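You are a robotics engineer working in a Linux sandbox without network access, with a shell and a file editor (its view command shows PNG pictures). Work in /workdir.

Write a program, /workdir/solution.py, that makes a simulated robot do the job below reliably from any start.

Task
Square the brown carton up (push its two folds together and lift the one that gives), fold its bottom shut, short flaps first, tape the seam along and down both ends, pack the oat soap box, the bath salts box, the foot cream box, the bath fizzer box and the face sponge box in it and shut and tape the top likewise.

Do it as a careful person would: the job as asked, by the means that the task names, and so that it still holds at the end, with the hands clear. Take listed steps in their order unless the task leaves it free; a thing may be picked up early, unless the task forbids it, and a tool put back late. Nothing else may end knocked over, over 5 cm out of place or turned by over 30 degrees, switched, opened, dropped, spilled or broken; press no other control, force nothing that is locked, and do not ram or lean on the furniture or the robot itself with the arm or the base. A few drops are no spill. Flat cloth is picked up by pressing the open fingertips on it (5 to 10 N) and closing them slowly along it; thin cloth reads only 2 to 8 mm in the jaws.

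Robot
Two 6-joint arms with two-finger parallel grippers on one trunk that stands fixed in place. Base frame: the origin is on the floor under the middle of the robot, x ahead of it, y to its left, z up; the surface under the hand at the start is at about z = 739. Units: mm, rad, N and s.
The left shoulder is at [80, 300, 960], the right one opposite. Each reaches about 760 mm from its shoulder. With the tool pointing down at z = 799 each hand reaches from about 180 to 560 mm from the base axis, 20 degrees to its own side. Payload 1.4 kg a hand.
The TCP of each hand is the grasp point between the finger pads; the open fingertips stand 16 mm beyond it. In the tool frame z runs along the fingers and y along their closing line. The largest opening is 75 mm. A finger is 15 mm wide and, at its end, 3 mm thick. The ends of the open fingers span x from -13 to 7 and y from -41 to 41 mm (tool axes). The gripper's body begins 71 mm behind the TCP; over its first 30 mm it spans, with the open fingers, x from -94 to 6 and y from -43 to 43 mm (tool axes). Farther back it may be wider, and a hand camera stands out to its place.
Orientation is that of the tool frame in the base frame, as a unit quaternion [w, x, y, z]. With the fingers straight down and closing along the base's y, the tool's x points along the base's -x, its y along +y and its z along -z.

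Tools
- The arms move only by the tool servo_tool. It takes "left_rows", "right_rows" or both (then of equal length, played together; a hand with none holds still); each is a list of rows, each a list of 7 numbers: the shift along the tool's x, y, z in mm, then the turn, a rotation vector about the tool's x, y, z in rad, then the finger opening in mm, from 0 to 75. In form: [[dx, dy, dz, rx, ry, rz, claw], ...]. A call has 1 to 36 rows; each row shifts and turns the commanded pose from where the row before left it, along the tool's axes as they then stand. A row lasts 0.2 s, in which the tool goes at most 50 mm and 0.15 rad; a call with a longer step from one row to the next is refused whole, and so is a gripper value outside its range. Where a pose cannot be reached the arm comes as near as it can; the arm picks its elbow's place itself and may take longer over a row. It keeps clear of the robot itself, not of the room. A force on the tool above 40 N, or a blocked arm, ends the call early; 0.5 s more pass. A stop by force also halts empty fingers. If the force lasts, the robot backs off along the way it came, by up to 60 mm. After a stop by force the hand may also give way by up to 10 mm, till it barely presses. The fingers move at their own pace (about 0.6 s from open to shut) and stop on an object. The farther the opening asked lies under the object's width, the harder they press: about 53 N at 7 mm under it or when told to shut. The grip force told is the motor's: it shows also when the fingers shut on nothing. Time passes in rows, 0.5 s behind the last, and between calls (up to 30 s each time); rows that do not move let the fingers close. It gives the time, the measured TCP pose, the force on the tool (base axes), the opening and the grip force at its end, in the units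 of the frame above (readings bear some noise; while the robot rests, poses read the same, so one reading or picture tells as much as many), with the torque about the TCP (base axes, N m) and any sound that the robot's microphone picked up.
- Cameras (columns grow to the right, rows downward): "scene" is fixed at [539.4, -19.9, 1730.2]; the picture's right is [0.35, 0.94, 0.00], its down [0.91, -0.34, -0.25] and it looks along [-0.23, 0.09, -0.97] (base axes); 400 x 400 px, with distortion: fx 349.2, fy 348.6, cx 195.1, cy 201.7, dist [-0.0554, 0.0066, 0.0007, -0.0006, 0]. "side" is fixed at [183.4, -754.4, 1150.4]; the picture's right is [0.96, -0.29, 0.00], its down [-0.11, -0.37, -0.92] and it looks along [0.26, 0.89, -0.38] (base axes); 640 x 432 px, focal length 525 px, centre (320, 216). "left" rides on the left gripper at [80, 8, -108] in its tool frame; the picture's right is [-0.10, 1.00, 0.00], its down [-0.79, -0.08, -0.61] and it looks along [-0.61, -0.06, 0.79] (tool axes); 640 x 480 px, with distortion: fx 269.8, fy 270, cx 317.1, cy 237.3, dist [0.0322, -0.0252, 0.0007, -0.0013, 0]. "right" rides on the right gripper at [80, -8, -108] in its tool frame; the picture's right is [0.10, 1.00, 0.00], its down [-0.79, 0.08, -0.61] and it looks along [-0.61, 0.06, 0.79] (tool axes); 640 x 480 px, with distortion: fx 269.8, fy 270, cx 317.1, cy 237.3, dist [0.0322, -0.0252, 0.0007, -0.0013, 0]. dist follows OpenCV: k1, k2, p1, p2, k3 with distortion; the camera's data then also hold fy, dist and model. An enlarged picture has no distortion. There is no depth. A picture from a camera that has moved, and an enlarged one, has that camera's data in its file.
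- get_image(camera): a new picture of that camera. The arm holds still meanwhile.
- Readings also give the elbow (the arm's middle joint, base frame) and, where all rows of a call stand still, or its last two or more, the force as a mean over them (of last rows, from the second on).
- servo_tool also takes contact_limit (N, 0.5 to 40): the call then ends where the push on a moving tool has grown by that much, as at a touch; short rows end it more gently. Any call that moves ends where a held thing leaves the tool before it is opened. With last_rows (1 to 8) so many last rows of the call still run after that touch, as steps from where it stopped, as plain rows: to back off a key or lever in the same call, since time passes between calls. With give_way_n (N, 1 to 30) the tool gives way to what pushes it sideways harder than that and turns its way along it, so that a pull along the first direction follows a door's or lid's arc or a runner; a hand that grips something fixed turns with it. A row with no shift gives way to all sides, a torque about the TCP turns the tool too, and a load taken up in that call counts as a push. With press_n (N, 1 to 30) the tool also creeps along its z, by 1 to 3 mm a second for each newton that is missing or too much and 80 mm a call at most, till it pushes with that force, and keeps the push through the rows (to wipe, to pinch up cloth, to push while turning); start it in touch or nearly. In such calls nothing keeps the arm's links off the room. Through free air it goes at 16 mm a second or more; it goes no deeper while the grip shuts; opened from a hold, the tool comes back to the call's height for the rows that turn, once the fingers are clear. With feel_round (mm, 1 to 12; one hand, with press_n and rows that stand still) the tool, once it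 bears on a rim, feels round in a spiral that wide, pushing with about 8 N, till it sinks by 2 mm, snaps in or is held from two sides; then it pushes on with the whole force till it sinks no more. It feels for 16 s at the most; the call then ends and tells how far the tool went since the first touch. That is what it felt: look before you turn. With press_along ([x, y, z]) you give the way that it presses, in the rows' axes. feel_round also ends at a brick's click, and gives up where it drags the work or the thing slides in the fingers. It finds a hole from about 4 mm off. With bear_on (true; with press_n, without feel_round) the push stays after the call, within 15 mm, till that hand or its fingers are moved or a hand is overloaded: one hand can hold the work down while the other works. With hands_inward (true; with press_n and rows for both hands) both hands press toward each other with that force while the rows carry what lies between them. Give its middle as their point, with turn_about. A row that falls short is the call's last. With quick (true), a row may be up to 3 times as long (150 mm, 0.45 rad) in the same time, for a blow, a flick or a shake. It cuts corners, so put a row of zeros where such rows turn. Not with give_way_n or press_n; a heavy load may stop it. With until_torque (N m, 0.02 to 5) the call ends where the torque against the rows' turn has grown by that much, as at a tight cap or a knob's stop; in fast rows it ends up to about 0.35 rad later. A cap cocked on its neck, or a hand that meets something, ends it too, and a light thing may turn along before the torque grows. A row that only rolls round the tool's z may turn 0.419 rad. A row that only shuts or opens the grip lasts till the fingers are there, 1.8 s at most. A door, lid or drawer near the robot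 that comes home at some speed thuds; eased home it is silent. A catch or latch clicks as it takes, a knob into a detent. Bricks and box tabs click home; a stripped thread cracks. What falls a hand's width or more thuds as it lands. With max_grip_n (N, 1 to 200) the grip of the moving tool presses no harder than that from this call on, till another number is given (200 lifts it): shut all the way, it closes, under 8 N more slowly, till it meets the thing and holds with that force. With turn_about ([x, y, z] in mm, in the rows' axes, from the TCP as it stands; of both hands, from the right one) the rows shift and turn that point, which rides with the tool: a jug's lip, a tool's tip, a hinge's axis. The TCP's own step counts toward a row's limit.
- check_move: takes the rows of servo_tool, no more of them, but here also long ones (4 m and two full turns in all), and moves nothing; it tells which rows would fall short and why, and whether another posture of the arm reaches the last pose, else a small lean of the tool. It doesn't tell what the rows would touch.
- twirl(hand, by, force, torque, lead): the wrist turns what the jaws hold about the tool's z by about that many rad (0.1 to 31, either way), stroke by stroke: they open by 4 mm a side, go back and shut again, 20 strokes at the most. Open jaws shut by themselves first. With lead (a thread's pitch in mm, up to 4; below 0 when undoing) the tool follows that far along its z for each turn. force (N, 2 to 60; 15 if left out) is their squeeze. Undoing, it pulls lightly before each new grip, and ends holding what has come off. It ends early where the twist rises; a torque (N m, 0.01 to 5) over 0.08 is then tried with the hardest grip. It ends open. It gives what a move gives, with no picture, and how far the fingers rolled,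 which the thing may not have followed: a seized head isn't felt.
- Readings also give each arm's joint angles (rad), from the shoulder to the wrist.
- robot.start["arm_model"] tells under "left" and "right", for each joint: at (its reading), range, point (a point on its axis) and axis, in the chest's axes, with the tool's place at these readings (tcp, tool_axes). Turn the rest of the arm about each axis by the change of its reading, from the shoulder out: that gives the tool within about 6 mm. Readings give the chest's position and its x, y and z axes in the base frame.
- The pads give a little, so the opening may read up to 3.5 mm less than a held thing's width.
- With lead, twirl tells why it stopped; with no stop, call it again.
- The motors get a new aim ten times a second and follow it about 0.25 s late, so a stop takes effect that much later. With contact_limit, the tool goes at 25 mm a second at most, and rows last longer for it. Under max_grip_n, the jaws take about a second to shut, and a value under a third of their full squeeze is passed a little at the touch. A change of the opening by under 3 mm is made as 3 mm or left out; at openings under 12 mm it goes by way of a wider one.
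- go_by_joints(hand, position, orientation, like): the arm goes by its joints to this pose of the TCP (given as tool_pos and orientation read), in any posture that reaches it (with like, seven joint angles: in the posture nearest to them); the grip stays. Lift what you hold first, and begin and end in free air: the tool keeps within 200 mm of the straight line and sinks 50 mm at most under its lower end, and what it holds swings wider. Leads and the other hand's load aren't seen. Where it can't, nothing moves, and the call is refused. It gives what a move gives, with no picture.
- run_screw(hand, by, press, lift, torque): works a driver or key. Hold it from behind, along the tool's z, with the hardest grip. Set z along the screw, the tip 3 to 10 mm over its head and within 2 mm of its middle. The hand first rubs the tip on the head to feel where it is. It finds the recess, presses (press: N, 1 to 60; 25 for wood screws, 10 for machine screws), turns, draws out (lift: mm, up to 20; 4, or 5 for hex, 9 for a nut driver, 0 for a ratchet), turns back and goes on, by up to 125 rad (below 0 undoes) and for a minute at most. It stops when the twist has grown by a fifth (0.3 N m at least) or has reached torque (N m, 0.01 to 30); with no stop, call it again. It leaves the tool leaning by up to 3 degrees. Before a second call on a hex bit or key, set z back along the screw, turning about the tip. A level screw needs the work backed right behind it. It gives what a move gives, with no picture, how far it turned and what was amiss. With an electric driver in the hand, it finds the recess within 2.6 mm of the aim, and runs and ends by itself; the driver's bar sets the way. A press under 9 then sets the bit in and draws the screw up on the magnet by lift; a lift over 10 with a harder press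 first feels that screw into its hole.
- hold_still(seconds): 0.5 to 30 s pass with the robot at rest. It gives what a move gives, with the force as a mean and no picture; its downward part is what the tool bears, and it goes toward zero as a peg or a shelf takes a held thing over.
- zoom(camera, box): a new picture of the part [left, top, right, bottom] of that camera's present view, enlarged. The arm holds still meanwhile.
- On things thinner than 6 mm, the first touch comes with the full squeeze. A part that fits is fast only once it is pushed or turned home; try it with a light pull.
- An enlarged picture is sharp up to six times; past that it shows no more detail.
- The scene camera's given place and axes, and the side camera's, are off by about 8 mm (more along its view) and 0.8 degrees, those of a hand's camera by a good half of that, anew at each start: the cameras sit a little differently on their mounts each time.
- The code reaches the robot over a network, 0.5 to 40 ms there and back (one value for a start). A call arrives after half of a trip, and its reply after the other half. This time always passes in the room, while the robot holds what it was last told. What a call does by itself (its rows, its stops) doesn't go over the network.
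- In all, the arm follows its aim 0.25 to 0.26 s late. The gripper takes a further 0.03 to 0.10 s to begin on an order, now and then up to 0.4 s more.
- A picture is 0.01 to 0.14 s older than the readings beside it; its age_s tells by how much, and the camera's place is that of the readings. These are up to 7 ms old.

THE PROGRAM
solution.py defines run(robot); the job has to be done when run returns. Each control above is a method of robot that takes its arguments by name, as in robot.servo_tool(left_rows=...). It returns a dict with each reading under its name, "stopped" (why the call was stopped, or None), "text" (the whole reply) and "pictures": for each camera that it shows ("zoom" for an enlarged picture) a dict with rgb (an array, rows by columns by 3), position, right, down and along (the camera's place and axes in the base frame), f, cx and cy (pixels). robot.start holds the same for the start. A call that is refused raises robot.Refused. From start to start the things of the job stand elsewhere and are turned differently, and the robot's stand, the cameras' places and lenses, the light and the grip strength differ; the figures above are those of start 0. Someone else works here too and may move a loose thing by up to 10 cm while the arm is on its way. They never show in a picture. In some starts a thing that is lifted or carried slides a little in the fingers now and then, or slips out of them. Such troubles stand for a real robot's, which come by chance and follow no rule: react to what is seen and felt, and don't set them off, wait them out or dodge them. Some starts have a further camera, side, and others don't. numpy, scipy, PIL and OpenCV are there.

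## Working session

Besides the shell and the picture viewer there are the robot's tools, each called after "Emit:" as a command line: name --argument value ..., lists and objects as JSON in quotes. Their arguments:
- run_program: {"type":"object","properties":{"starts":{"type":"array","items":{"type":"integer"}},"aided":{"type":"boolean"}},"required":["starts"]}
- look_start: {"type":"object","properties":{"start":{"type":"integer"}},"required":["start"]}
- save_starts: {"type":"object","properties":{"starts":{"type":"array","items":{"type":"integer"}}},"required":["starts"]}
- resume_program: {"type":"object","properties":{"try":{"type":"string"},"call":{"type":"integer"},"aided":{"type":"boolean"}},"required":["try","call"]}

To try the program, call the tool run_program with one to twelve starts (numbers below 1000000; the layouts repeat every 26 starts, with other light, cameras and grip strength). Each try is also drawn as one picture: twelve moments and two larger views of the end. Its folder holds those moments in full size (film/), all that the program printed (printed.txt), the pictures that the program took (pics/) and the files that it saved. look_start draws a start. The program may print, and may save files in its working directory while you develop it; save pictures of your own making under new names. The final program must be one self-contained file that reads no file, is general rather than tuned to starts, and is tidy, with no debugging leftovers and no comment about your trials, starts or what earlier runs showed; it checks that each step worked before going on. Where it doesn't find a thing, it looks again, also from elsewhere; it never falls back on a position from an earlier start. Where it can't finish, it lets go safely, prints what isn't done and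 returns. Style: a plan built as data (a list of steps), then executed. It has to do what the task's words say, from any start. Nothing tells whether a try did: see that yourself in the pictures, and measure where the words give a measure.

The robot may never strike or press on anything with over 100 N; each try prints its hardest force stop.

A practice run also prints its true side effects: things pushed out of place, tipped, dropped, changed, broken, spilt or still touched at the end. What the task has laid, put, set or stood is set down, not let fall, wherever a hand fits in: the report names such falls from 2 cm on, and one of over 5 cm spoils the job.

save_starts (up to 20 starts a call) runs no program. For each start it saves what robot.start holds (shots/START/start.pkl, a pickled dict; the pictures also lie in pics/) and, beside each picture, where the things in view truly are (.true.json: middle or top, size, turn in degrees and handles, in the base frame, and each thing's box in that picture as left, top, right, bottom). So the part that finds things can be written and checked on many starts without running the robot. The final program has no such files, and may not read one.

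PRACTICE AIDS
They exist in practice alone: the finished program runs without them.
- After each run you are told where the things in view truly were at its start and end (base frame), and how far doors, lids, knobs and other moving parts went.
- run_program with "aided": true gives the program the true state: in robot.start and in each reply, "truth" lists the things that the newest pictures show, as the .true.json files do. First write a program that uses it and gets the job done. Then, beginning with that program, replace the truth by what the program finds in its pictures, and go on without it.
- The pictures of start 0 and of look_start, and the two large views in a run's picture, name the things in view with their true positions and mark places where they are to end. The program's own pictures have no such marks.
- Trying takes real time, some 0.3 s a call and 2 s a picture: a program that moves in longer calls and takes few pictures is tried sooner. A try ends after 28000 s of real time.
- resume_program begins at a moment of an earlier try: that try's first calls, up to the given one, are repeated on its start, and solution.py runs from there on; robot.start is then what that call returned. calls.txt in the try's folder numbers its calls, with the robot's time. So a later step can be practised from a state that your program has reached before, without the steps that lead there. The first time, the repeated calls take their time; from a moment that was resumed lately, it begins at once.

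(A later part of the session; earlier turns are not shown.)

```bash
cd /workdir && ls runs | tail -20 && cat src/e_paths.py
```

```text
119_start120
119_start122
119_start123
119_start124
119_start125
119_start126
120_start123
121_start123
122_start128
122_start129
122_start130
122_start132
122_start133
122_start134
122_start140
122_start141
122_start145
122_start147
122_start149
122_start153
from d_find import *

# ---------------------------------------------------------------- paths of the hands
# Each function gives {hand: [aims]}; the first aim of a path is clear of the work.


def tip_aim(frame, point, R, grip=0, force=ZERO, near=()):
    """An aim for the fingertips, with place, axes and force given in a frame."""
    return Aim(frame @ tip_at(vec(*point), R), grip, frame.R @ force, near)


def leaning(hand, point, lean):
    """Tool axes that point down and lean away from the hand's shoulder."""
    return turn(UP, heading(point - SHOULDER * (1, SIDE[hand], 1))) @ turn(EY, -lean) @ DOWN


def sliding(body, course, hand, point, out, force, lean, tilt, roll):
    """One of two fingertips that lead a body through some poses; it bears on a point of a face.

    The fingers are tilted toward that face, and rolled from where their flat side would meet it.
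    """
    def aim(at, gap, lift, push):
        normal, R = at.R @ out, leaning(hand, at @ point, lean)
        if tilt:
            R = axes(-normal, np.cross(normal, R[:, 2])) @ turn(EX, tilt - 90)
        near = [body._replace(pose=at @ course[0].inverse() @ body.pose)]
        return Aim(tip_at(at @ point + gap * normal + lift * UP, R @ turn(UP, roll)), 0, -push * normal, near)

    first = [aim(course[0], *step) for step in ((30, 50, 0), (12, 0, 0), (5, 0, 0), (0, 0, 2))]
    last = [aim(course[-1], *step) for step in ((12, 0, 0), (30, 50, 0))]
    return {hand: first + [aim(at, 0, 0, force) for at in course] + last}


def squaring(carton, trays, hand, along, lean, ahead, crease=9):
    """Down beside both folds, into them, up with the right one, and on till the carton is square.

    While it is flat, one right fingertip stands on the table and the other is as high as the crease.
    Once it has opened, the right fingers straddle the fold and roll with it, lest it wedge between them.
    The left ones slide up to their fold nearly upright, as a leaning tip would dig in, and then lean away
    from the rising wall.
    """
    table, start = carton.flat @ Pose((8 * carton.is_flat - 75, along, -7)), 90 - carton.skew
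    first, down, wide = (19, -4 * UP, round(crease / sin(lean) - 4)) if carton.is_flat else (5, ZERO, 56)

    def aim(s, point, force=ZERO, angle=0):
        rolled = lean if carton.is_flat else np.interp(max(angle, start), (60, 90), (24, lean))
        slant, grip = (np.interp(angle, (35, 70), (10, lean)), 0) if s > 0 else (-rolled, wide)
        R = axes(vec(sin(slant), ahead + angle / 400, -cos(slant)), -EY)
        beside = vec(cos(slant), 0, sin(slant)) if carton.is_flat else vec(-cos(slant), 0, 0.2 + sin(slant))
        return tip_aim(table, point + grip / 2 * beside, R, grip, force, trays)

    def corner(angle):
        return vec(112 + 150 * cos(angle), 0, 4 + 150 * sin(angle))

    def squeeze(angle):
        return np.interp(angle, (30, 50, 70, 90), (first, 8, 5.5, 4.5)) * unit(corner(angle) + (110, 0, -4))

    fold, other, push = vec(-113, 0, 2), corner(start) + (1, 0, -2), squeeze(start)
    angles = np.maximum((10, 22, 35, 50, 70, 90), start)
    if hand == "left":
        return [aim(1, fold + (-20, 0, 70)), aim(1, fold - 17 * EX, -3 * UP), aim(1, fold, vec(5, 0, -2)),
                aim(1, fold, push * EX - 3 * UP), *(aim(1, fold, squeeze(a) * EX - 2 * UP, a) for a in angles)]
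    landing = 18 * ahead * EY if carton.is_flat else vec(16, 0, 4)
    return [aim(-1, other + (12, 0, 70)), aim(-1, other - down + landing, down),
            aim(-1, other - down, down - 2 * unit(push)), aim(-1, other - down, down - push),
            *(aim(-1, corner(a), -squeeze(a), a) for a in angles)]


def overbending(flat, square):
    """Press the raised corner on with loosened fingers, far past square, so that the creases set."""
    def aim(angle, down, left, lift=0):
        shift = flat.R @ (150 * cos(angle) - 1, 0, 150 * sin(angle) - 152 + lift)
        return Aim(square + shift, 61, -flat.R @ (left, 0, down))

    return {"right": [aim(92, 15, 3), aim(105, 14, 2), aim(120, 10, 2), aim(136, 9, 2.5, 5),
                      *(aim(angle, 0, 0, 8) for angle in (135, 120, 105, 90)), aim(80, 0, 0, 60)]}


def flap_grasp(hinge, bend, swing, flip, off):
    """The tool pose that holds a flap by its faces, or is off it; its hinge runs along x, with y into the carton."""
    z = turn(EY, swing) @ -UP
    return hinge @ Pose(ZERO, turn(EX, -bend)) @ Pose((62 + off) * UP, axes(z, flip * np.cross(z, EY))).back(off / 3)


def standing(carton, last, hand, swing, flip):
    """Take the upper long flap of the lying carton, tip it up, carry it by that flap and set it down."""
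    first, foot = carton.pose, carton.foot

    def aim(pose, bend, grip, weight=0, off=0):
        return Aim(flap_grasp(pose @ Pose((0, -77, 51)), bend, swing, flip, off), grip, weight * UP)

    def tipped(angle):
        return first @ Pose((0, 79, -foot), turn(EX, angle)) @ Pose((0, -79, foot))

    before = aim(first + -15 * UP, -22, 70)._replace(near=Carton(first + -15 * UP, (0, 0, 0, -22)).panels()[4:8])
    path = [Aim(before.pose + first.R @ (0, -17, 42), 70), before]
    if last:
        path += [aim(first, -22, 20), aim(tipped(10), -12, 12), aim(tipped(16), -6, 0, 1), aim(tipped(22), 0, 0, 1)]
        for t in (0.25, 0.5, 0.75, 1):
            pose = tipped(22).toward(last, t)
            lowest = pose.p[2] - np.abs(pose.R[2]) @ (114, 79, foot)
            path.append(aim(pose + (last.p[2] - foot + 32 - lowest) * UP, 0, 0, 1.5))
        path += [aim(last, 0, 0), aim(last, 0, 40, off=40)]
    return {hand: path}


def creasing(carton, k, hand, swing, flip, along):
    """Pinch a flap and turn it in, which breaks its crease with no push on the carton."""
    hinge = carton.pose @ level(0, 0, 0, 90 * k) @ level((112, 77)[k % 2], along, (47, 51)[k % 2], 90)
    flaps, start = carton.panels()[4:8], carton.flaps[k]

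    def aim(bend, grip, off=0, near=flaps[:k] + flaps[k + 1:]):
        return Aim(flap_grasp(hinge, bend, swing, flip, off), grip, ZERO, near)

    return {hand: [aim(start, 50, 34), aim(start, 50, 0, flaps), aim(start, 0), aim(25, 0), aim(48, 0), aim(28, 0),
                   aim(28, 40), aim(28, 40, 34)]}


def short_folding(carton, hand, ahead, twist):
    """The fingertips press a creased short flap far in."""
    s, path = SIDE[hand], []
    near = [Block(pose, half + 3 * EX) for pose, half in Carton(carton.pose).panels()[5:8:2]]
    for angle in np.maximum((10, 35, 60, 80, 100, 120, 140), carton.flaps[1 - s] - 15):
        z = np.tan(np.radians([-s * 36, -np.interp(angle, (30, 100), (ahead, 0)), -45]))
        out, normal = vec(-s * sin(angle), 0, cos(angle)), vec(s * cos(angle), 0, sin(angle))
        path.append(tip_aim(carton.top, vec(110 * s, 0, -4) + 55 * out + 6 * normal, turn(UP, twist) @ axes(z, s * EX),
                            0, -min(6, 3 * len(path)) * normal, near))
    return {hand: [Aim(path[0].pose.back(35), 0), *path]}


def ridge(R):
    """The edge of the shut fingers that faces -x: its angle from upright, and its run in y for each mm of that slope."""
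    corners = np.array([(x, y, -87) for x in (-78, 6) for y in (-18, 18)]) @ R.T
    return max((heading((z, -x)), y / math.hypot(x, z)) for x, y, z in corners)


ROOFS = [(R, *ridge(R)) for R in TURNS if R[2, 2] > -0.6 and 56 < ridge(R)[0] < 68 and abs(ridge(R)[1]) < 1.5]


def long_folding(carton, side, along, hand, roof):
    """Fold one long flap in under the sloping side of the fingers, which keep clear of the other."""
    R, slope, run = roof
    hinge = carton.top @ level(along, 77 * side, 0, 90 * side)
    other = carton.top @ Pose((0, -77 * side, 0), turn(EX, -side * carton.flaps[2 + side])) @ Pose(37 * UP)
    near = [Block(other, vec(110, 2, 38)), Block(carton.pose, vec(114, 79, 47))]

    def aim(angle, force):
        out, face = vec(-sin(angle), 0, cos(angle)), max(angle, slope)
        point, normal = 45 * out, vec(cos(face), 0, sin(face))
        if angle < slope:
            point = 75 * out + np.interp(angle, (0, 55), (20, 30)) * vec(sin(slope), 0, -cos(slope))
        return tip_aim(hinge, point + 5 * normal - 22 * run * EY, R, 0, -force * unit(normal + 0.7 * UP),
                       near if angle < 80 else near[:1])

    start = max(18, carton.flaps[2 - side] - 4)
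    path = [aim(*step) for step in ((start, 0), (40, 4), (55, 5), (70, 8), (88, 13), (60, 0))]
    return {hand: [Aim(path[0].pose + 60 * UP, 0), *path, Aim(path[-1].pose + hinge.R @ (25, 0, 70), 0)]}


def holding(carton, lean):
    """One open finger on each long flap presses both shut."""
    top, middle = carton.top, np.clip(37.5 * (sin(carton.flaps[3]) - sin(carton.flaps[1])), -6, 6)
    R = axes(vec(-sin(lean), 0, -cos(lean)), EX)
    is_up = min(carton.flaps[1::2]) < 70
    course = ((1, 100, 75, 0), (1, 66, 75, 0), (1, 45, 75, 3 * is_up), (0.5, 25, 65, 8 * is_up), (0, 4, 50, 17))
    return {"left": [tip_aim(top, (55, share * middle, z), R, grip, -force * UP)
                     for share, z, grip, force in course]}


def steadying(top, along, R):
    """The left fingertips press on the far edge of the shut carton, beside the gun's way."""
    near = [Block(top @ Pose(-51 * UP), vec(114, 79, 52))]
    course = ((-105, 50, 0), (-56, 22, 0), (-56, 9, 0), (-56, 3, 2), (-56, 3, 5), (-56, 3, 10), (-56, 3, 15))
    return {"left": [tip_aim(top, (along, y, z), R, 0, -force * UP, near * (not force)) for y, z, force in course]}


GUN_BALLS = np.array([(0, 0, z, 13) for z in (-18, 0, 18)] + [(-12, 22, z, 10) for z in (-18, 18)]
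                     + [(HUB[0] + 29 * cos(a), HUB[1] + 29 * sin(a), 0, 28) for a in range(0, 360, 45)]
                     + [(-45, 12, 0, 26)] + [(x, HANDLE[1], 0, 17) for x in range(-170, -290, -28)], float)


def gun_blocks(gun):
    return {"tape gun": Block(gun @ Pose((-75, 51, 0)), vec(87, 64, 29)),
            "handle": Block(gun @ Pose(HANDLE), vec(63, 11, 16))}


def gun_grasp(lean, flip):
    return Pose((-202 - 9 * flip, HANDLE[1], 0), axes(vec(sin(lean), 0, -cos(lean)), -flip * EX))


TAPING_GRASP = gun_grasp(8, -1)


Stroke = namedtuple("Stroke", "first last normal")
Stroke.__doc__ = "A run of the roller's middle between two (x, z, lean of the gun) over a face of the carton."
STRIP = [Stroke((-126, -48, 5), (-126, -6, 5), -EX), Stroke((-102, 15, 5), (-10, 15, 5), UP),
         Stroke((-18, 15, 5), (103, 15, 56), UP), Stroke((126, -12, 56), (126, -48, 56), EX)]
READY, TEAR = vec(-156, -54, 5), vec(150, 45, 56)


def gun_aim(top, place, grasp=TAPING_GRASP, force=ZERO):
    x, z, lean = place
    gun = Pose((x, 0, z), axes(EY, vec(-sin(lean), 0, -cos(lean))))
    return Aim(top @ gun @ grasp, 0, top.R @ force)


Slot = namedtuple("Slot", "side under gap depth squeeze")
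Slot.__doc__ = """Where a box goes: toward which long wall, and on which other box; how far over that
it is let go, how far down its sides the fingers reach, and the grip (N) that holds it unharmed."""
SLOTS = {"bath salts box": Slot(-1, None, 10, 26, 28), "oat soap box": Slot(1, None, 12, 21, 24),
         "foot cream box": Slot(0, None, 14, 16, 17), "face sponge box": Slot(-1, "bath salts box", 7, 19, 16),
         "bath fizzer box": Slot(1, "oat soap box", 7, 24, 22)}
FLOOR, BRIM = -45, 126
PACKER = "left"


def facings(half):
    """The turns of the tool over a box in which the jaws span it."""
    return [yaw for yaw in (0, 180, 90, 270) if half[0 if yaw % 180 else 1] < 30]


def gift_grasp(half, slot, facing, tilt, cant=0, twist=0):
    """The tool pose on a box, tilted about the jaws' line, which may be canted and twisted."""
    R = turn(UP, twist) @ turn(EX, cant) @ turn(EY, tilt) @ axes(-UP, EX)
    along, depth = (-1.4 * tilt, slot.depth) if abs(tilt) < 10 and not cant else ((8 + abs(twist) / 3) * sin(tilt), half[2] + 1)
    return level(0, 0, 0, facing) @ tip_at(vec(along, 0, half[2] - depth), R)


def squared(grasp):
    """A grasp after the shutting jaws have turned the thing square to them."""
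    line = grasp.R[:, 1]
    return Pose(ZERO, Rotation.from_rotvec(np.cross(line, np.round(0.7 * line))).as_matrix()) @ grasp


def load(name, half, grasp):
    """The load that the tape gun is, or a box of this half size."""
    thing = grasp.inverse()
    if name in GIFTS:
        corners = thing @ np.array(list(itertools.product(*zip(8 - half, half - 8))))
        return Load((name,), grasp, np.column_stack([corners, np.full(8, 10)]), 1, thing.p, TIP)
    balls = np.column_stack([thing @ GUN_BALLS[:, :3], GUN_BALLS[:, 3]])
    return Load((name, "handle"), grasp, balls, 4.6, thing @ (-125, 45, -3), thing.p)


def entering(carton, pose, hang, entry):
    """Down to a tool pose in the carton, with the fingers' thick roots midway between the flaps' edges.

    Over the flaps the tool leans outward by entry.
    """
    near = [Block(at, half + (2, 3, 0)) for at, half in carton.panels()[:8]]

    def aim(z, inward, lean):
        at = carton.pose @ (pose + (z - pose.p[2]) * UP)
        at = Pose(at.p, leaning(PACKER, at.p, lean) @ leaning(PACKER, at.p, 0).T @ at.R)
        aside = (1 - inward) * pose.back(62).p[1] - (carton.pose.inverse() @ at).back(62).p[1]
        return Aim(at + aside * carton.pose.R[:, 1], 0, ZERO, near)

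    return {PACKER: [aim(BRIM + hang + 22, 0.8, entry), aim(BRIM - 15, 0.8, 0.5 * entry),
                     aim(BRIM - 64, 0.8, 0.1 * entry), aim(pose.p[2] + 28, 0, 0), aim(pose.p[2], 0, 0)]}


def placing(carton, half, slot, base, lean, tilt, yaw, entry):
    box = Pose((0, slot.side * (24 + 1.15 * lean), FLOOR + base + slot.gap + half[2]),
               turn(EX, slot.side * lean) @ turn(UP, yaw))
    return entering(carton, box @ gift_grasp(half, slot, 0, tilt), 2 * half[2] + half[0] * sin(entry), entry)


def spreading(carton, across, tilt, yaw, entry):
    """The shut fingers go down between the outer boxes."""
    low = level(0, across, FLOOR + 23, yaw) @ tip_at(-tilt * EX, turn(EY, tilt) @ axes(-UP, EX))
    return entering(carton, low, 20, entry)
```

```bash
cd /workdir && cat src/f_bench.py
```

```text
from e_paths import *

# ---------------------------------------------------------------- what is on the table

SURVEY = [(-0.03, 0.13, 2.53, -0.35, 1.13, 1.62), (-0.01, 0.46, 1.95, 0.53, 0.68, 1.43),
          (1.0, 0.56, 0.96, 1.33, 1.82, 1.69), (0.84, 0.83, 0.83, 1.18, 1.72, -0.83),
          (0.89, -0.08, 2.62, 0, 2.41, -1.8), (0.24, 0.25, 1.26, 1.36, 1.21, -1.45)]
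EASY = 0.25
MOVES = vec(*itertools.product(range(-270, 181, 30), range(-240, 241, 40), range(-88, 89, 8)))
NUDGES = vec(*itertools.product((0, 15, -15), (0, 10, -10, 20, -20), (0, 4, -4)))
Ways = namedtuple("Ways", "make options load", defaults=(NO_LOAD,))
Ways.__doc__ = "The paths make(*option) that would do a thing, with this load in the right hand."


def ways(make, *choices, load=NO_LOAD):
    return Ways(make, list(itertools.product(*choices)), load)


def together(left, right, match=lambda a, b: True):
    options = [pair for pair in itertools.product(left.options, right.options) if match(*pair)]
    return Ways(lambda a, b: {**left.make(*a), **right.make(*b)}, options)


def inside(block, area):
    """How far a block keeps from the edges of the one that it stands on."""
    at = area.pose.inverse() @ block.pose
    return (area.half - np.abs(at.p) - np.abs(at.R) @ block.half)[:2].min()


class Bench:
    """Keeps track of the things on the table, and chooses places and paths among them."""

    def __init__(self, robot):
        self.rig = Rig(robot)
        self.eyes = Eyes(self.rig)
        self.table = self.height = self.carton = self.gun = self.gun_home = None
        self.guesses, self.chosen, self.packed = [], [], {}

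    def note(self, *what, **how):  # DEV
        pass  # DEV

    def survey(self):
        rig, eyes, height = self.rig, self.eyes, 739
        rig.blocks = {"table": Block(Pose((900, 0, 750)), vec(750, 1200, 80)),
                      "leaflet": Block(Pose((800, 0, 850)), vec(240, 900, 400)),
                      "wall": Block(Pose((400, 580, 1000)), vec(900, 200, 900))}
        rig.park("right", "left")
        views = [eyes.look("scene", vec(520, y, height), 560) for y in (-330, 0, 330)]
        more = []
        for h, target in (("left", vec(470, 330, height)), ("right", vec(430, -520, height))):
            for q in SURVEY:
                rig.travel(h, Aim(tool_pose(h, q), 75))
                more.append(eyes.look(h))
            eyes.peer(h, target, 390)
            views.append(eyes.look(h))
            rig.park(h)
            views.append(eyes.look(h))
        self.height = eyes.calibrate(views + more, height)
        self.note("survey", views=views + more)  # DEV
        self.table = table = find_table(views + more, self.height)
        rig.blocks = {"table": table, "leaflet": find_leaflet(views, table),
                      "wall": Block(table.pose @ Pose((0, table.half[1] + 200, 0)), vec(1500, 200, 1500))}
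        self.take_inventory(views)

    def take_inventory(self, views):
        blocks, table = self.rig.blocks, self.table
        self.gun = table.pose @ Pose(table.half * (0, -0.8, 1))
        self.see_gun(views)
        close = self.eyes.overlook(self.gun @ HEEL)
        self.see_gun(views + close)
        self.gun_home = self.gun
        blocks["tape tray"] = find_tray(views + close, (170, 335, 12), self.gun @ Pose((-140, 50, -29)))
        spots = [spot(views, name, table, 22, 30, self.screens()) for name in GIFTS]
        places = [place for place, amount in spots if amount > 0.3]
        middle = np.median(places or [table.pose @ (table.half * (-0.5, 0.6, 1)) + 22 * UP], 0)
        close = self.eyes.watch(middle, hands=["left"])
        blocks["gift tray"] = tray = find_tray(views + close, (190, 280, 12), Pose(middle - 16 * UP))
        for name in GIFTS:
            blocks[name] = Block(tray.pose, GIFTS[name] / 2)
            self.see_gift(name, views + close)
        x, y, _ = (tray.pose.p + self.gun @ HANDLE) / 2
        self.guesses = [lying(level(x, y, self.height + 7, heading(self.gun @ HUB - tray.pose.p)), 0)]
        self.see_carton(views)

    def trays(self):
        return [block for name, block in self.rig.blocks.items() if name.endswith("tray")]

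    def screens(self):
        return [block for name, block in self.rig.blocks.items()
                if name in ("leaflet", "tape gun", "handle", "carton")]

    def seek(self, what, find, place, views):
        """Find a thing in the given views, else in new ones of its place and of those beside it."""
        places = [place + y * self.table.pose.R[:, 1] for y in (0, 130, -130)]
        others = (outlook(at) for at in places for outlook in (self.eyes.watch, self.eyes.overlook))
        for views in itertools.chain([views] if views else [], others):
            found = find(views, NEAR) or find(views, FAR)
            self.note(what, views=views, found=found)  # DEV
            if found:
                return found
        raise Failed("the %s is not to be seen" % what)

    def see_gun(self, views=None):
        def find(views, reach):
            return find_gun(views, self.table, self.gun if self.gun_home and reach == NEAR else None)
        self.mark("tape gun", self.seek("tape gun", find, self.gun @ HUB, views))

    def see_gift(self, name, views=None):
        blocks = self.rig.blocks
        x, y, _ = place = blocks[name].pose.p
        sizes = [np.roll(2 * blocks[name].half, k) for k in range(1 if views else 3)]

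        def find(views, reach):
            area = self.table if reach == FAR else Block(Pose((x, y, self.height)), vec(60, 60, 0))
            return find_gift(views, area, name, sizes, blocks["gift tray"], self.screens())
        blocks[name] = self.seek(name, find, place, views)

    def see(self, name, views=None):
        """Find the tape gun or a box again; gives its pose."""
        if name in GIFTS:
            self.see_gift(name, views)
        else:
            self.see_gun(views)
        return self.place(name)

    def place(self, name):
        return self.rig.blocks[name].pose if name in GIFTS else self.gun

    def mark(self, name, pose):
        blocks = self.rig.blocks
        if name in GIFTS:
            blocks[name] = blocks[name]._replace(pose=pose)
        else:
            self.gun = pose
            blocks.update(gun_blocks(pose))

    def see_packed(self, name, half, views):
        """Note where a box lies in the carton's frame, if its top shows near where it should."""
        frame, tracer = self.carton.pose, Tracer(views, None, self.rig.panels)
        due = frame @ Pose((0, 36 * SLOTS[name].side, FLOOR + self.base(name) + half[2]))
        pose, support = tracer.locate(lambda at: [Block(at + half * UP, half * (1, 1, 0))], due, 16, range(-12, 13, 4), 4)
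        self.note(name, views=views, found=pose, option=support)  # DEV
        if support < 0.45:
            raise Failed("the %s does not show in the carton" % name)
        self.packed[name] = Block(frame.inverse() @ pose, half)
        self.rig.blocks.pop(name, None)

    def see_lost(self, name):
        """Look for a box in the carton, and else beside it."""
        carton, sizes = self.carton, [np.roll(GIFTS[name], k) for k in range(3)]
        self.eyes.peer(PACKER, carton.pose.p, 380, (0, 25))
        views = [self.eyes.look(PACKER), *self.eyes.watch(carton.pose.p)]
        floor = Block(carton.pose @ Pose((FLOOR + self.base(name) - 7) * UP), vec(100, 65, 0))
        clear = [view for view in views if spot([view], name, floor, sizes[0][2], 30, self.rig.panels)[1] > 0.3]
        box = clear and find_gift(clear, floor, name, sizes, None, self.rig.panels, 0)
        self.note(name, views=views, found=box)  # DEV
        if box:
            self.packed[name] = box._replace(pose=carton.pose.inverse() @ box.pose)
            self.rig.blocks.pop(name, None)
        else:
            self.see_gift(name)

    def base(self, name):
        """How high over the carton's floor a box is to rest."""
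        under = self.packed.get(SLOTS[name].under)
        return 2 * under.half[2] if under else 0

    def see_load(self, hand, is_resting=False):
        """Measure how a load has shifted and swung in the fingers; tells whether it is seen to sit well."""
        arm, tool = self.rig.arms[hand], self.rig.pose(hand)
        name, view = arm.load.names[0], self.eyes.look(hand)
        view.free[:] = np.inf
        half, pivot = self.rig.blocks[name].half, arm.load.centre * (is_resting and name in GIFTS)

        def held(x):
            return tool @ Pose(pivot + x[:3], turn(EY, x[3])) @ Pose(-pivot) @ arm.load.grasp.inverse()

        if name in GIFTS:
            x = Tracer([view], name).refine(lambda x: [Block(held(x), half)], (7, 1, 2, 6 - 4 * is_resting))
        else:
            x = fit_reel(view, held, vec(7, 1.5, 7 * is_resting, 6 - 2 * is_resting))
        self.note("load", option="unseen" if x is None else tuple(x.round(1)), views=[view])  # DEV
        if x is None:
            return False
        arm.load = load(name, half, held(x * (1, 0, 1, 1)).inverse() @ tool)
        return norm(x[:3]) < (14 if name in GIFTS else 30)

    def see_carton(self, views=None):
        """Find the carton in whichever of the guessed states fits best."""
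        def find(views, reach):
            tracer = Tracer(views)
            for yaw in (0, 90, -90, 180) if reach == FAR and self.guesses[0].below else [0]:
                fits = [find_carton(tracer, guess.moved((0, 0, yaw)), reach) for guess in self.guesses]
                carton, support = max(fits, key=lambda fit: fit[1])
                self.supports = [fit[1] for fit in fits]  # DEV
                if support > 0.48:
                    return carton.at(carton.pose) if yaw else carton
        self.expect(self.seek("carton", find, self.guesses[0].pose.p, views))

    def expect(self, carton, *others):
        self.carton, self.guesses = carton, [carton, *others]
        self.rig.blocks["carton"], self.rig.panels = carton.bounds(), carton.panels()[:8]

    def rate(self, ways, ignore=(), **limits):
        """The ease of the best of some ways, its option and its paths."""
        arm = self.rig.arms["right"]
        held, arm.load = arm.load, ways.load
        best = self.rig.best(ways.make, ways.options, ("carton", "other arm", *ignore), **limits)
        arm.load = held
        return best

    def choose(self, purpose, ways, ignore=(), enough=EASY + 0.1, least=-0.15):
        """The option and the paths of the best of some ways."""
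        ease, option, paths = self.rate(ways, ignore, least=least, enough=enough)
        self.note(purpose, ease=ease, option=option)  # DEV
        if not paths:
            raise Failed("the arms have no room for " + purpose)
        self.chosen = [option]
        return option, paths

    def room(self, block, own=("carton",), overhang=0):
        """How far a block on the table is from its edge, from other things and from a hand at the gun."""
        points = stretches([block]).mean(1)
        balls = np.column_stack([points, np.zeros(len(points))])
        others = [Block(b.pose, b.half + {"leaflet": 0, "handle": (20, 20, 60)}.get(name, 60 * UP))
                  for name, b in self.rig.blocks.items() if name not in ("table", *own)]
        return min(inside(block, self.table) + overhang, *(block_gap(balls, other) for other in others + ROBOT_BLOCKS))

    def spots(self, name, half, wish):
        """The free poses on its tray and on the table for a thing's foot, those near a wish first."""
        tray, table = "gift tray" if name in GIFTS else "tape tray", self.table
        block = self.rig.blocks[tray]
        places = [(block.pose @ Pose((x, y, 1)), tray) for x in (0, -28, 28) for y in range(-110, 111, 22)]
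        places += [(table.pose @ Pose(table.half * (-1, 0, 1) + (x, y, 0)), None)
                   for x in range(75, 400, 45) for y in range(-520, 521, 26)]
        for place, under in sorted(places, key=lambda spot: norm((spot[0].p - wish)[:2]) + 150 * (not spot[1]))[:180]:
            for yaw in range(0, 360, 15 if name in GIFTS else 5):
                foot = Block(place @ level(*half * UP, yaw), half)
                if (not under or inside(foot, block) > 20) and self.room(foot, (name, "handle", under)) > 25:
                    yield foot.pose

    def station(self, carton, needs, space=lambda carton: [carton]):
        """A place near a carton's with room for space(carton), where needs(carton) can be done."""
        def cost(move):
            return 0.08 * move.any() + norm(move * (1, 1, 2)) / 3000 + max(0, 410 - carton.pose.p[0] - move[0]) / 1500

        overhang = 45 if carton.below else 0 if carton.is_upright else 55
        best, chosen, found = -0.4, ZERO, carton
        between = MOVES + self.rig.random.uniform(0.3, 0.7, 3) * (30, 40, 8)
        for moves in (MOVES, NUDGES, between, NUDGES):
            if moves is between and best + cost(chosen) > 0.14:
                break
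            for move in sorted(moves + chosen * (moves is NUDGES), key=cost):
                least = best + cost(move)
                if least >= EASY:
                    break
                moved = carton.moved(move)
                room = min(self.room(state.bounds(), overhang=overhang) for state in space(moved))
                ease = min(EASY, (room + 8 * carton.is_flat) / 80)
                for need in needs(carton.at(moved.pose)) if ease > least else ():
                    ease = min(ease, self.rate(need, ["table"], enough=ease, least=least)[0])
                    if ease <= least:
                        break
                if ease > least:
                    best, chosen, found = ease - cost(move), move, moved
        self.note("station", ease=best, option=(*found.pose.p[:2], heading(found.pose.R[:, 0]), apart(found.pose, carton.pose)))  # DEV
        return found
```

```bash
cd /workdir && cat src/g_job.py | head -420
```

```text
from f_bench import *

# ---------------------------------------------------------------- the ways to do each thing

SWINGS = sorted(range(-72, 73, 12), key=abs)
INWARD = [R for R in TURNS if R[1, 2] > 0.45 + 0.4 * min(0, R[0, 2]) and R[2, 2] < -0.4]
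SLANTS = sorted(itertools.product(range(-60, 61, 15), (0, 10, -10, 20, -20), (0, 12, -12, 24, -24)),
                key=lambda slant: np.abs(slant) @ (1, 4, 3))
# A fingertip holds on an upright wall with its flat side, but not with its end.
BEARINGS = [(lean, tilt, roll + flip) for tilt, roll in ((36, 0), (31, 33), (31, -33), (25, 50), (25, -50))
            for lean in (25, 45, 5, 65) for flip in (0, 180)]
# Dragging fingertips bend and roll by this much before the flat carton follows.
BACKLASH = 9
GUN_GRASPS = [gun_grasp(lean, flip) for lean in (0, 15, 30, 42, 52) for flip in (1, -1)]
GUN = load("tape gun", None, TAPING_GRASP)


def slidings(course, point, out, force):
    """The ways for each hand to lead the carton through some states."""
    body, poses = course[0].bounds(), [carton.pose for carton in course]
    return [Ways(functools.partial(sliding, body, poses, h, point + s * out * (body.half + 3), s * out, force), BEARINGS)
            for h, s in SIDE.items()]


def draggings(course, point, out, force):
    """The ways for each hand to drag the flat carton by its upper face."""
    body, poses = course[0].bounds(), [carton.pose for carton in course]
    return [ways(functools.partial(sliding, body, poses, h, point + s * out, -EY, force),
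                 (10, 25, 40), [0], (0, 75, -75)) for h, s in SIDE.items()]


def squarings(carton, trays):
    """The ways for each hand to take its fold, by some aims of its path."""
    def outline(hand, *option):
        return {hand: [aim for k, aim in enumerate(squaring(carton, trays, hand, *option)) if k in (0, 1, 3, 6, 9)]}
    return [ways(functools.partial(outline, h), (0, -along, along), (42, 36, 30), (0.2, 0, 0.4, 0.6))
            for h, along in (("left", 16), ("right", 10))]


def reachings(carton):
    return ways(lambda hand, swing: standing(carton, None, hand, swing, 1 if swing > 0 else -1), SIDE, SWINGS)


def creasings(carton, *flaps):
    """The ways to crease each of some flaps, if it still needs that."""
    return [ways(functools.partial(creasing, carton, k), SIDE, SWINGS, (1, -1), (0, 22, -22, 44, -44))
            for k in flaps if carton.flaps[k] < 14]


def short_foldings(carton):
    """The ways to crease each flap, and to press them with each hand alone and with both together."""
    one = functools.cache(functools.partial(short_folding, carton))
    left, right = (ways(functools.partial(one, h), (15, 30, 0, 40), (0, 15 * s, 30 * s)) for h, s in SIDE.items())
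    return [left, right, *creasings(carton, 0, 2), together(left, right)]


def long_foldings(carton, side):
    return ways(functools.partial(long_folding, carton, side), (0, 45, -45, 80, -80), SIDE, ROOFS)


def holdings(carton):
    right = [gun_aim(carton.top, place) for place in (READY, *STRIP[1][:2])]
    return ways(lambda lean: {"right": right, "left": holding(carton, lean)["left"][::2]}, (35, 25, 45), load=GUN)


def steadyings(carton):
    """The gun's way over the far half of the seam, and the ways for the left hand beside it."""
    right = [gun_aim(carton.top, place) for place in (*STRIP[2][:2], *STRIP[3][:2], TEAR)]

    def both(along, R):
        left = steadying(carton.top, along, R)["left"]
        return {"right": right, "left": left[:1] * 2 + left[-1:] * 3}
    return [ways(lambda: {"right": right}, load=GUN), ways(both, (50, 70, 88), INWARD, load=GUN)]


def tapings(carton):
    alone, steadied = steadyings(carton)
    return [alone, holdings(carton), steadied]


def closings(carton):
    half_shut = carton.bent(1, 45)
    return [*tapings(carton), long_foldings(carton, 1), long_foldings(half_shut, -1),
            *creasings(carton, 1), *creasings(half_shut, 3)]


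def rolled(carton):
    """The carton as it rolls a quarter turn over its far foot edge."""
    bounds = carton.bounds()
    corner = np.sign((np.cross(UP, carton.pose.R[:, 0]) + UP) @ carton.pose.R) * (0, 1, 1)
    edge = bounds.pose @ Pose(-corner * bounds.half)
    return [carton._replace(pose=edge @ Pose(ZERO, turn(EX, a)) @ edge.inverse() @ carton.pose)
            for a in range(0, 91, 15)]


def rollings(carton):
    """The fingertips lift it just clear of the table by points on the near side, between which it swings."""
    R, course = carton.pose.R, rolled(carton)
    course[1:-1] = [state._replace(pose=state.pose + 10 * UP) for state in course[1:-1]]
    return slidings(course, np.cross(UP, R[:, 0]) @ R * (0, 55, 36) - 5 * UP @ R, EX, 6)


def spreadings(carton):
    return ways(functools.partial(spreading, carton, -1), (0, -10, 10, -18), (0, 180), (20, 0))


def placings(carton):
    return [ways(functools.partial(placing, carton, GIFTS[name] / 2, slot, 35 * bool(slot.under)),
                 (12, 5, 0), (0, -8), (0, 180), (20, 0)) for name, slot in SLOTS.items()] + [spreadings(carton)]


# ---------------------------------------------------------------- the job

class Job(Bench):
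    """The steps. Each does what is still missing of its goal, and raises Failed if it falls short."""

    fold_height, aside = 9, 0

    def approach(self, paths):
        """Bring the hands to the first aims of their paths, and an idle one out of the way."""
        rig = self.rig
        for h in SIDE:
            if h not in paths and not rig.arms[h].load.weight:
                rig.park(h)
        for h, path in paths.items():
            if h == "left" and "right" in paths and rig.gaps(h, rig.arms[h].solve(path[0].pose)[0], 0, rig.blocks).min() < 30:
                rig.park("right")
            rig.travel(h, path[0])

    def follow(self, paths, first=1, last=None, **options):
        self.rig.move({h: path[first:last] for h, path in paths.items()}, **options)

    def let_go(self):
        """Bring the hands clear, and put what they hold back where it lay."""
        self.rig.withdraw()
        for h, arm in self.rig.arms.items():
            if arm.load.weight:
                self.set_down(h, self.place(arm.load.names[0]))
        self.rig.park()

    # ------------------------------------------------------------ moving things

    def carry(self, both, options, states):
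        """Lead the carton between two fingertips; on the way it may come to be in any of some states."""
        paths = {h: way.make(*option)[h] for h, way, option in zip(SIDE, both, options)}
        self.approach(paths)
        self.guesses += states
        self.chosen = options
        self.rig.lead({h: path[1:-2] for h, path in paths.items()}, 12)
        self.note("lags", option=self.rig.lags[3 - len(paths["left"]):])  # DEV
        self.follow(paths, -2, speed=12)

    def leading(self, carton, last, least):
        """The ease of sliding the carton to a pose, and the ways and options of two fingertips that do it."""
        leadings = draggings if carton.is_flat else slidings
        if carton.is_flat:
            last = carton.pose.toward(last, 1 + BACKLASH / max(BACKLASH, apart(carton.pose, last)))
            force, grips = 5, [(vec(x, -3, along), (140 - x) * EX) for x in (25, 65) for along in (0, 35, -35)]
        else:
            force, z = (6 + len(self.packed) / 2, 10) if carton.below else (2 + carton.flaps[0] / 22, -22)
            grips = [(vec(0, along, z), s * EX) for along in (0, 35, -35) for s in (1, -1)]
            if abs(carton.pose.R[2, 2]) > 0.9:
                grips += [(vec(along, 0, z), s * EY) for along in (0, 60, -60) for s in (1, -1)]
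        rough, fine = carton.course(last, 4), carton.course(last, 1 + int(apart(carton.pose, last) / 25))
        rooms = [self.room(state.bounds(), overhang=55) for state in rough]
        room = min(rooms[1:]) - min(0, rooms[0] + 5)
        best = least, None
        for point, out in grips:
            ease, options = min(0.32, 0.2 + room / 60) - norm(point) / 600, []
            for way in leadings(rough, point, out, force):
                if ease > best[0] and (rough[2].pose.R @ out)[1] > 0:
                    rated, option, _ = self.rate(way, ["table"], enough=0.28, least=best[0])
                    ease, options = min(ease, rated), [*options, option]
            if options and ease > best[0]:
                best = ease, (leadings(fine + fine[-1:], point, out, force), options)
        return best

    def slide(self, goal):
        """Slide the carton to a goal, or to a stage from where another grip leads on."""
        carton, last = self.carton, goal
        best, grip = self.leading(carton, goal, 0)
        for out, swing in itertools.product((0, 45, 90), (0.5, 0.3, 0.7, 0, 1)):
            if best > 0.17:
                break
            stage = Pose((carton.pose.p + goal.p) / 2 + out * EX, carton.pose.toward(goal, swing).R)
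            ease, first = self.leading(carton, stage, best)
            if first:
                ease = min(ease, self.leading(carton._replace(pose=stage), goal, best or 0.01)[0])
            if ease > best:
                best, grip, last = ease, first, stage
        if not grip:
            raise Failed("the arms have no room for moving the carton")
        self.note("slide", ease=best, option=(last, grip[0][0].make.args[3], grip[1]))  # DEV
        self.carry(*grip, [carton.at(state.pose) for state in carton.course(last, 2)[:0:-1]])
        self.expect(carton.at(last))
        self.see_carton()

    def bring(self, needs, *space):
        """Move the carton to where the hands can do what is needed."""
        for slides in range(5):
            goal = self.station(self.carton, needs, *space)
            if apart(goal.pose, self.carton.pose) < 1 + 8 * slides:
                return
            self.slide(goal.pose)

    def pickings(self, name, pose, hand, grasp):
        """Down to a thing, with the fingers open round it, and canted a little where the arm is too short."""
        blocks, tool = self.rig.blocks, pose @ grasp
        wide = min(75, 20 + 2 * np.abs(grasp.R[:, 1]) @ blocks[name].half) if name in GIFTS else 60
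        way = UP - 0.5 * tool.R[:, 2] * (1, 1, 0)
        short = 0.05 - joints(hand, self.rig.arms[hand].base.inverse() @ (tool + 70 * way))[1]
        if short > 0:
            tool = tool @ Pose(ZERO, turn(EX, min(13, 34 * short) * round(tool.R[:, 1] @ leaning(hand, tool.p, 0)[:, 0])))
        near = [Block(block.pose + -6 * UP * other.endswith("tray"), block.half)
                for other, block in blocks.items() if other not in (name, "handle")]
        return {hand: [Aim(tool + up * way, round(wide), ZERO, near) for up in (70, 32, 0)]}

    def take(self, name, hand, grasp):
        """Go down to a thing while it is seen to lie still, grip it and lift it."""
        rig, still = self.rig, 0
        for _ in range(9):
            before, half = self.place(name), rig.blocks[name].half
            over, *down = self.pickings(name, before, hand, grasp)[hand]
            if rig.ease({hand: [over, *down]}, (*rig.blocks, "other arm")) < -0.2:
                raise Failed("the %s has been moved out of the hand's reach" % name)
            if apart(over.pose, rig.arms[hand].aim.pose) > 30 + 20 * still:
                self.approach({hand: [over]})
            if still > (name in GIFTS):
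                break
            if still:
                rig.move({hand: down[0]}, 12)
            rig.wait(0.5)
            seen = self.see(name, [self.eyes.look(hand)])
            turns = range(0, 360, 90 if half[0] == half[1] else 180) if name in GIFTS else [0]
            self.mark(name, min((seen @ level(0, 0, 0, yaw) for yaw in turns), key=lambda pose: apart(pose, before)))
            still = still + 1 if norm(seen.p - before.p) < 4 + 2 * still else 0
        lag = rig.steer(hand, down, 12)
        rig.grip(hand, 0, SLOTS[name].squeeze if name in GIFTS else 200)
        self.note("grip", option=(lag, rig.width(hand), rig.reading[hand + "_grasp_force"]))  # DEV
        rig.arms[hand].load = load(name, half, squared(grasp))
        thickness = 2 * half[np.abs(grasp.R[:, 1]).argmax()] if name in GIFTS else 22
        if (not -5 < rig.width(hand) - thickness < 3 + apart(down[-1].pose, before @ squared(grasp)) / 3
                or not self.see_load(hand, True) and (name in GIFTS or grasp is TAPING_GRASP)):
            self.release(hand, over.grip)
            raise Failed("the fingers have missed the " + name)
        is_free = rig.gaps(hand, rig.arms[hand].solve(over.pose)[0], 0, rig.blocks).min() > 5
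        rig.move({hand: Aim((over if is_free else down[0]).pose, 0)}, 15)

    def release(self, hand, opening):
        self.rig.arms[hand].load = NO_LOAD
        self.rig.grip(hand, opening, 16)
        self.rig.grip(hand, opening)

    def set_down(self, hand, pose):
        rig, arm = self.rig, self.rig.arms[hand]
        name = arm.load.names[0]
        self.approach({hand: [Aim(self.pickings(name, pose, hand, arm.load.grasp)[hand][0].pose, 0)]})
        self.see_load(hand)
        over, _, low = self.pickings(name, pose, hand, arm.load.grasp)[hand]
        rig.steer(hand, [Aim(low.pose + z * UP, 0) for z in (40, 26, 14)], 15, np.inf)
        arm.load = NO_LOAD
        self.mark(name, pose)
        try:
            rig.shift(hand, rig.lag(hand, low) * UP - 3 * UP, speed=4, rest=1)
        finally:
            self.release(hand, low.grip)
        rig.move({hand: over})
        self.see(name, [self.eyes.look(hand), self.eyes.look("scene", pose.p)])

    def relay(self, name, hand, grasps, places, later, least=-0.2):
        """Move a thing to one of some places, if the hand that needs it can take it there in a later grasp."""
        def rate(pose, grasps, least=-1, by=hand):
            takings = ways(functools.partial(self.pickings, name, pose, by), grasps)
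            return self.rate(takings, self.rig.blocks, enough=EASY, least=least)[0]

        eases = np.minimum([rate(self.place(name), [grasp]) for grasp in grasps], 0.1)
        likely = [k for k in np.argsort(-eases, kind="stable")[:4 if name in GIFTS else 10] if eases[k] >= -0.15]
        best, choice = least, None
        for place in places:
            then = rate(place, later, best, PACKER if name in GIFTS else "right")
            for k in likely if then > best else ():
                ease = min(then, rate(place, [squared(grasps[k])], best), EASY) + eases[k] - max(eases)
                if ease > best:
                    best, choice = ease, (grasps[k], place)
            if best >= 0.2:
                break
        if choice:
            self.note("relay", ease=best, option=(max(eases), choice[1], choice[0].R))  # DEV
            self.take(name, hand, choice[0])
            self.set_down(hand, choice[1])

    # ------------------------------------------------------------ squaring

    def reach_folds(self):
        """Bring the fingertips down beside both folds; gives their paths."""
        carton, trays = self.carton, self.trays()
        self.chosen = [self.choose("squaring", way, ["table"], least=-0.3)[0] for way in squarings(carton, trays)]
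        paths = {h: squaring(carton, trays, h, *option, self.fold_height) for h, option in zip(SIDE, self.chosen)}
        self.approach(paths)
        self.guesses = [lying(carton.flat, angle) for angle in (34, 0, 22, 50, 70, 90)]
        self.follow(paths, 1, 2, speed=10, rest=2)
        return paths

    def span(self):
        return norm(self.rig.pose("right") @ TIP - self.rig.pose("left") @ TIP)

    def pry(self, paths):
        """Push the left fold against the right hand, which lifts the other fold till it gives."""
        rig = self.rig
        lags = {h: rig.lag(h, path[2]) for h, path in paths.items()}
        self.note("landed", option=tuple(lags.values()), snap=self.rig.pose("left").p)  # DEV
        if lags["right"][2] < -7:
            pose, half = rig.blocks["tape tray"]
            rig.blocks["tape tray"] = Block(pose, half + (5, 5, 0))
            raise Failed("the right fingers do not get down to the table")
        for h in SIDE:
            paths[h] = shifted(paths[h], -lags["right"] * (1, 1, 0) - lags[h] * UP)

        def go(*stages, wider=0, share=1):
            aims = {h: [Aim(path[k].pose, path[k].grip and path[k].grip + wider, share * path[k].force) for k in stages]
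                    for h, path in paths.items()}
            rig.move(aims, 8, rest=1)
            return self.span()

        for wider in (0, 3.5, -3.5):
            if go(2, wider=wider) < 360 or (shut := go(3, wider=wider)) < 340:
                self.note("slipped", option=(wider, rig.width("right")), snap=None)  # DEV
                self.fold_height -= 0.7
                raise Failed("a fingertip has slipped over its fold")
            self.note("shut", option=(*lags.values(), shut, rig.width("right")), snap=None)  # DEV
            if go(4, 5, 6, wider=wider) < shut - 8:
                go(7, 8, 9, wider=wider)
                go(8, 7, wider=wider, share=0.3)
                go(6, wider=wider, share=0)
                return
            go(3, wider=wider)
        raise Failed("the carton's folds do not give")

    def unfold(self):
        if self.carton.is_flat:
            self.bring(lambda carton: [*squarings(carton, self.trays()), reachings(lying(carton.flat, 90))],
                       lambda carton: [carton, lying(carton.flat, 98)])
            self.pry(self.reach_folds())
            self.expect(*self.guesses)
            self.rig.withdraw()
            self.see_carton()
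        if self.carton.is_flat:
            raise Failed("the carton has fallen flat again")

    def square(self):
        rig, flat = self.rig, self.carton.flat
        paths = self.reach_folds()
        self.follow(paths, 2, speed=10)
        self.note("square", snap=None)  # DEV
        onward = overbending(flat, rig.pose("right"))
        self.follow(onward, 0, 1, speed=6, rest=1)
        self.note("span", option=norm(rig.pose("right") @ TIP - rig.pose("left") @ TIP), snap=None)  # DEV
        if self.span() > 265:
            rig.move({h: [aim._replace(force=0.3 * aim.force) for aim in path[:5:-1]] for h, path in paths.items()}, 8)
            raise Failed("the carton has not come square between the hands")
        self.expect(*self.guesses[::-1])
        rig.shift("left", flat.R @ (-20, 0, 20))
        rig.shift("left", flat.R @ (-10, 0, 50))
        rig.park("left")
        self.follow(onward, 1, 4, speed=10)
        self.note("over", snap=None)  # DEV
        rig.wait(10)
        self.follow(onward, 4, speed=12)
        self.see_carton()
        if not -20 < self.carton.skew < 7:
            raise Failed("the carton does not stay square")

    def stand(self, needs=short_foldings):
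        """Stand the lying carton at a place where the hands can do what is needed next."""
        if self.carton.is_upright:
            return
        if self.rate(reachings(self.carton), enough=0)[0] < 0:
            self.bring(lambda carton: [reachings(carton)])
        first = self.carton

        def standings(last):
            return ways(functools.partial(standing, first, last.pose), SIDE, SWINGS, (1, -1))

        upright = first._replace(pose=level(*first.pose.p[:2], self.height + first.foot, heading(first.pose.R[:, 0])))
        last = self.station(upright, lambda carton: [*needs(carton), standings(carton)])
        (hand, *_), paths = self.choose("standing the carton up", standings(last))
        self.approach(paths)
        self.guesses += [last, upright]
        try:
            self.follow(paths, 1, 5, speed=15, rest=2)
            self.follow(paths, 5, -2, speed=18)
            self.note("hangs", snap=last.pose.p)  # DEV
            self.follow(paths, -2, -1, speed=8, rest=1)
        finally:
            self.rig.grip(hand, 40)
        self.follow(paths, -1)
        self.expect(last, first)
        self.see_carton()
        if not self.carton.is_upright:
            raise Failed("the carton does not stand")

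    # ------------------------------------------------------------ folding

    def crease(self, k):
        for way in creasings(self.carton, k):
            (hand, *_), paths = self.choose("creasing a flap", way)
            self.approach(paths)
            try:
                self.follow(paths, 1, 3, speed=14, rest=3)
                self.follow(paths, 3, 5, speed=12, rest=10)
                self.note("creased", snap=None)  # DEV
                self.follow(paths, 5, 6, speed=12)
            finally:
                self.rig.grip(hand, 40)
            self.follow(paths, 6, speed=14)
            self.expect(self.carton.bent(k, 25))
            self.see_carton()
        if creasings(self.carton, k):
            raise Failed("a flap has not been creased")
```

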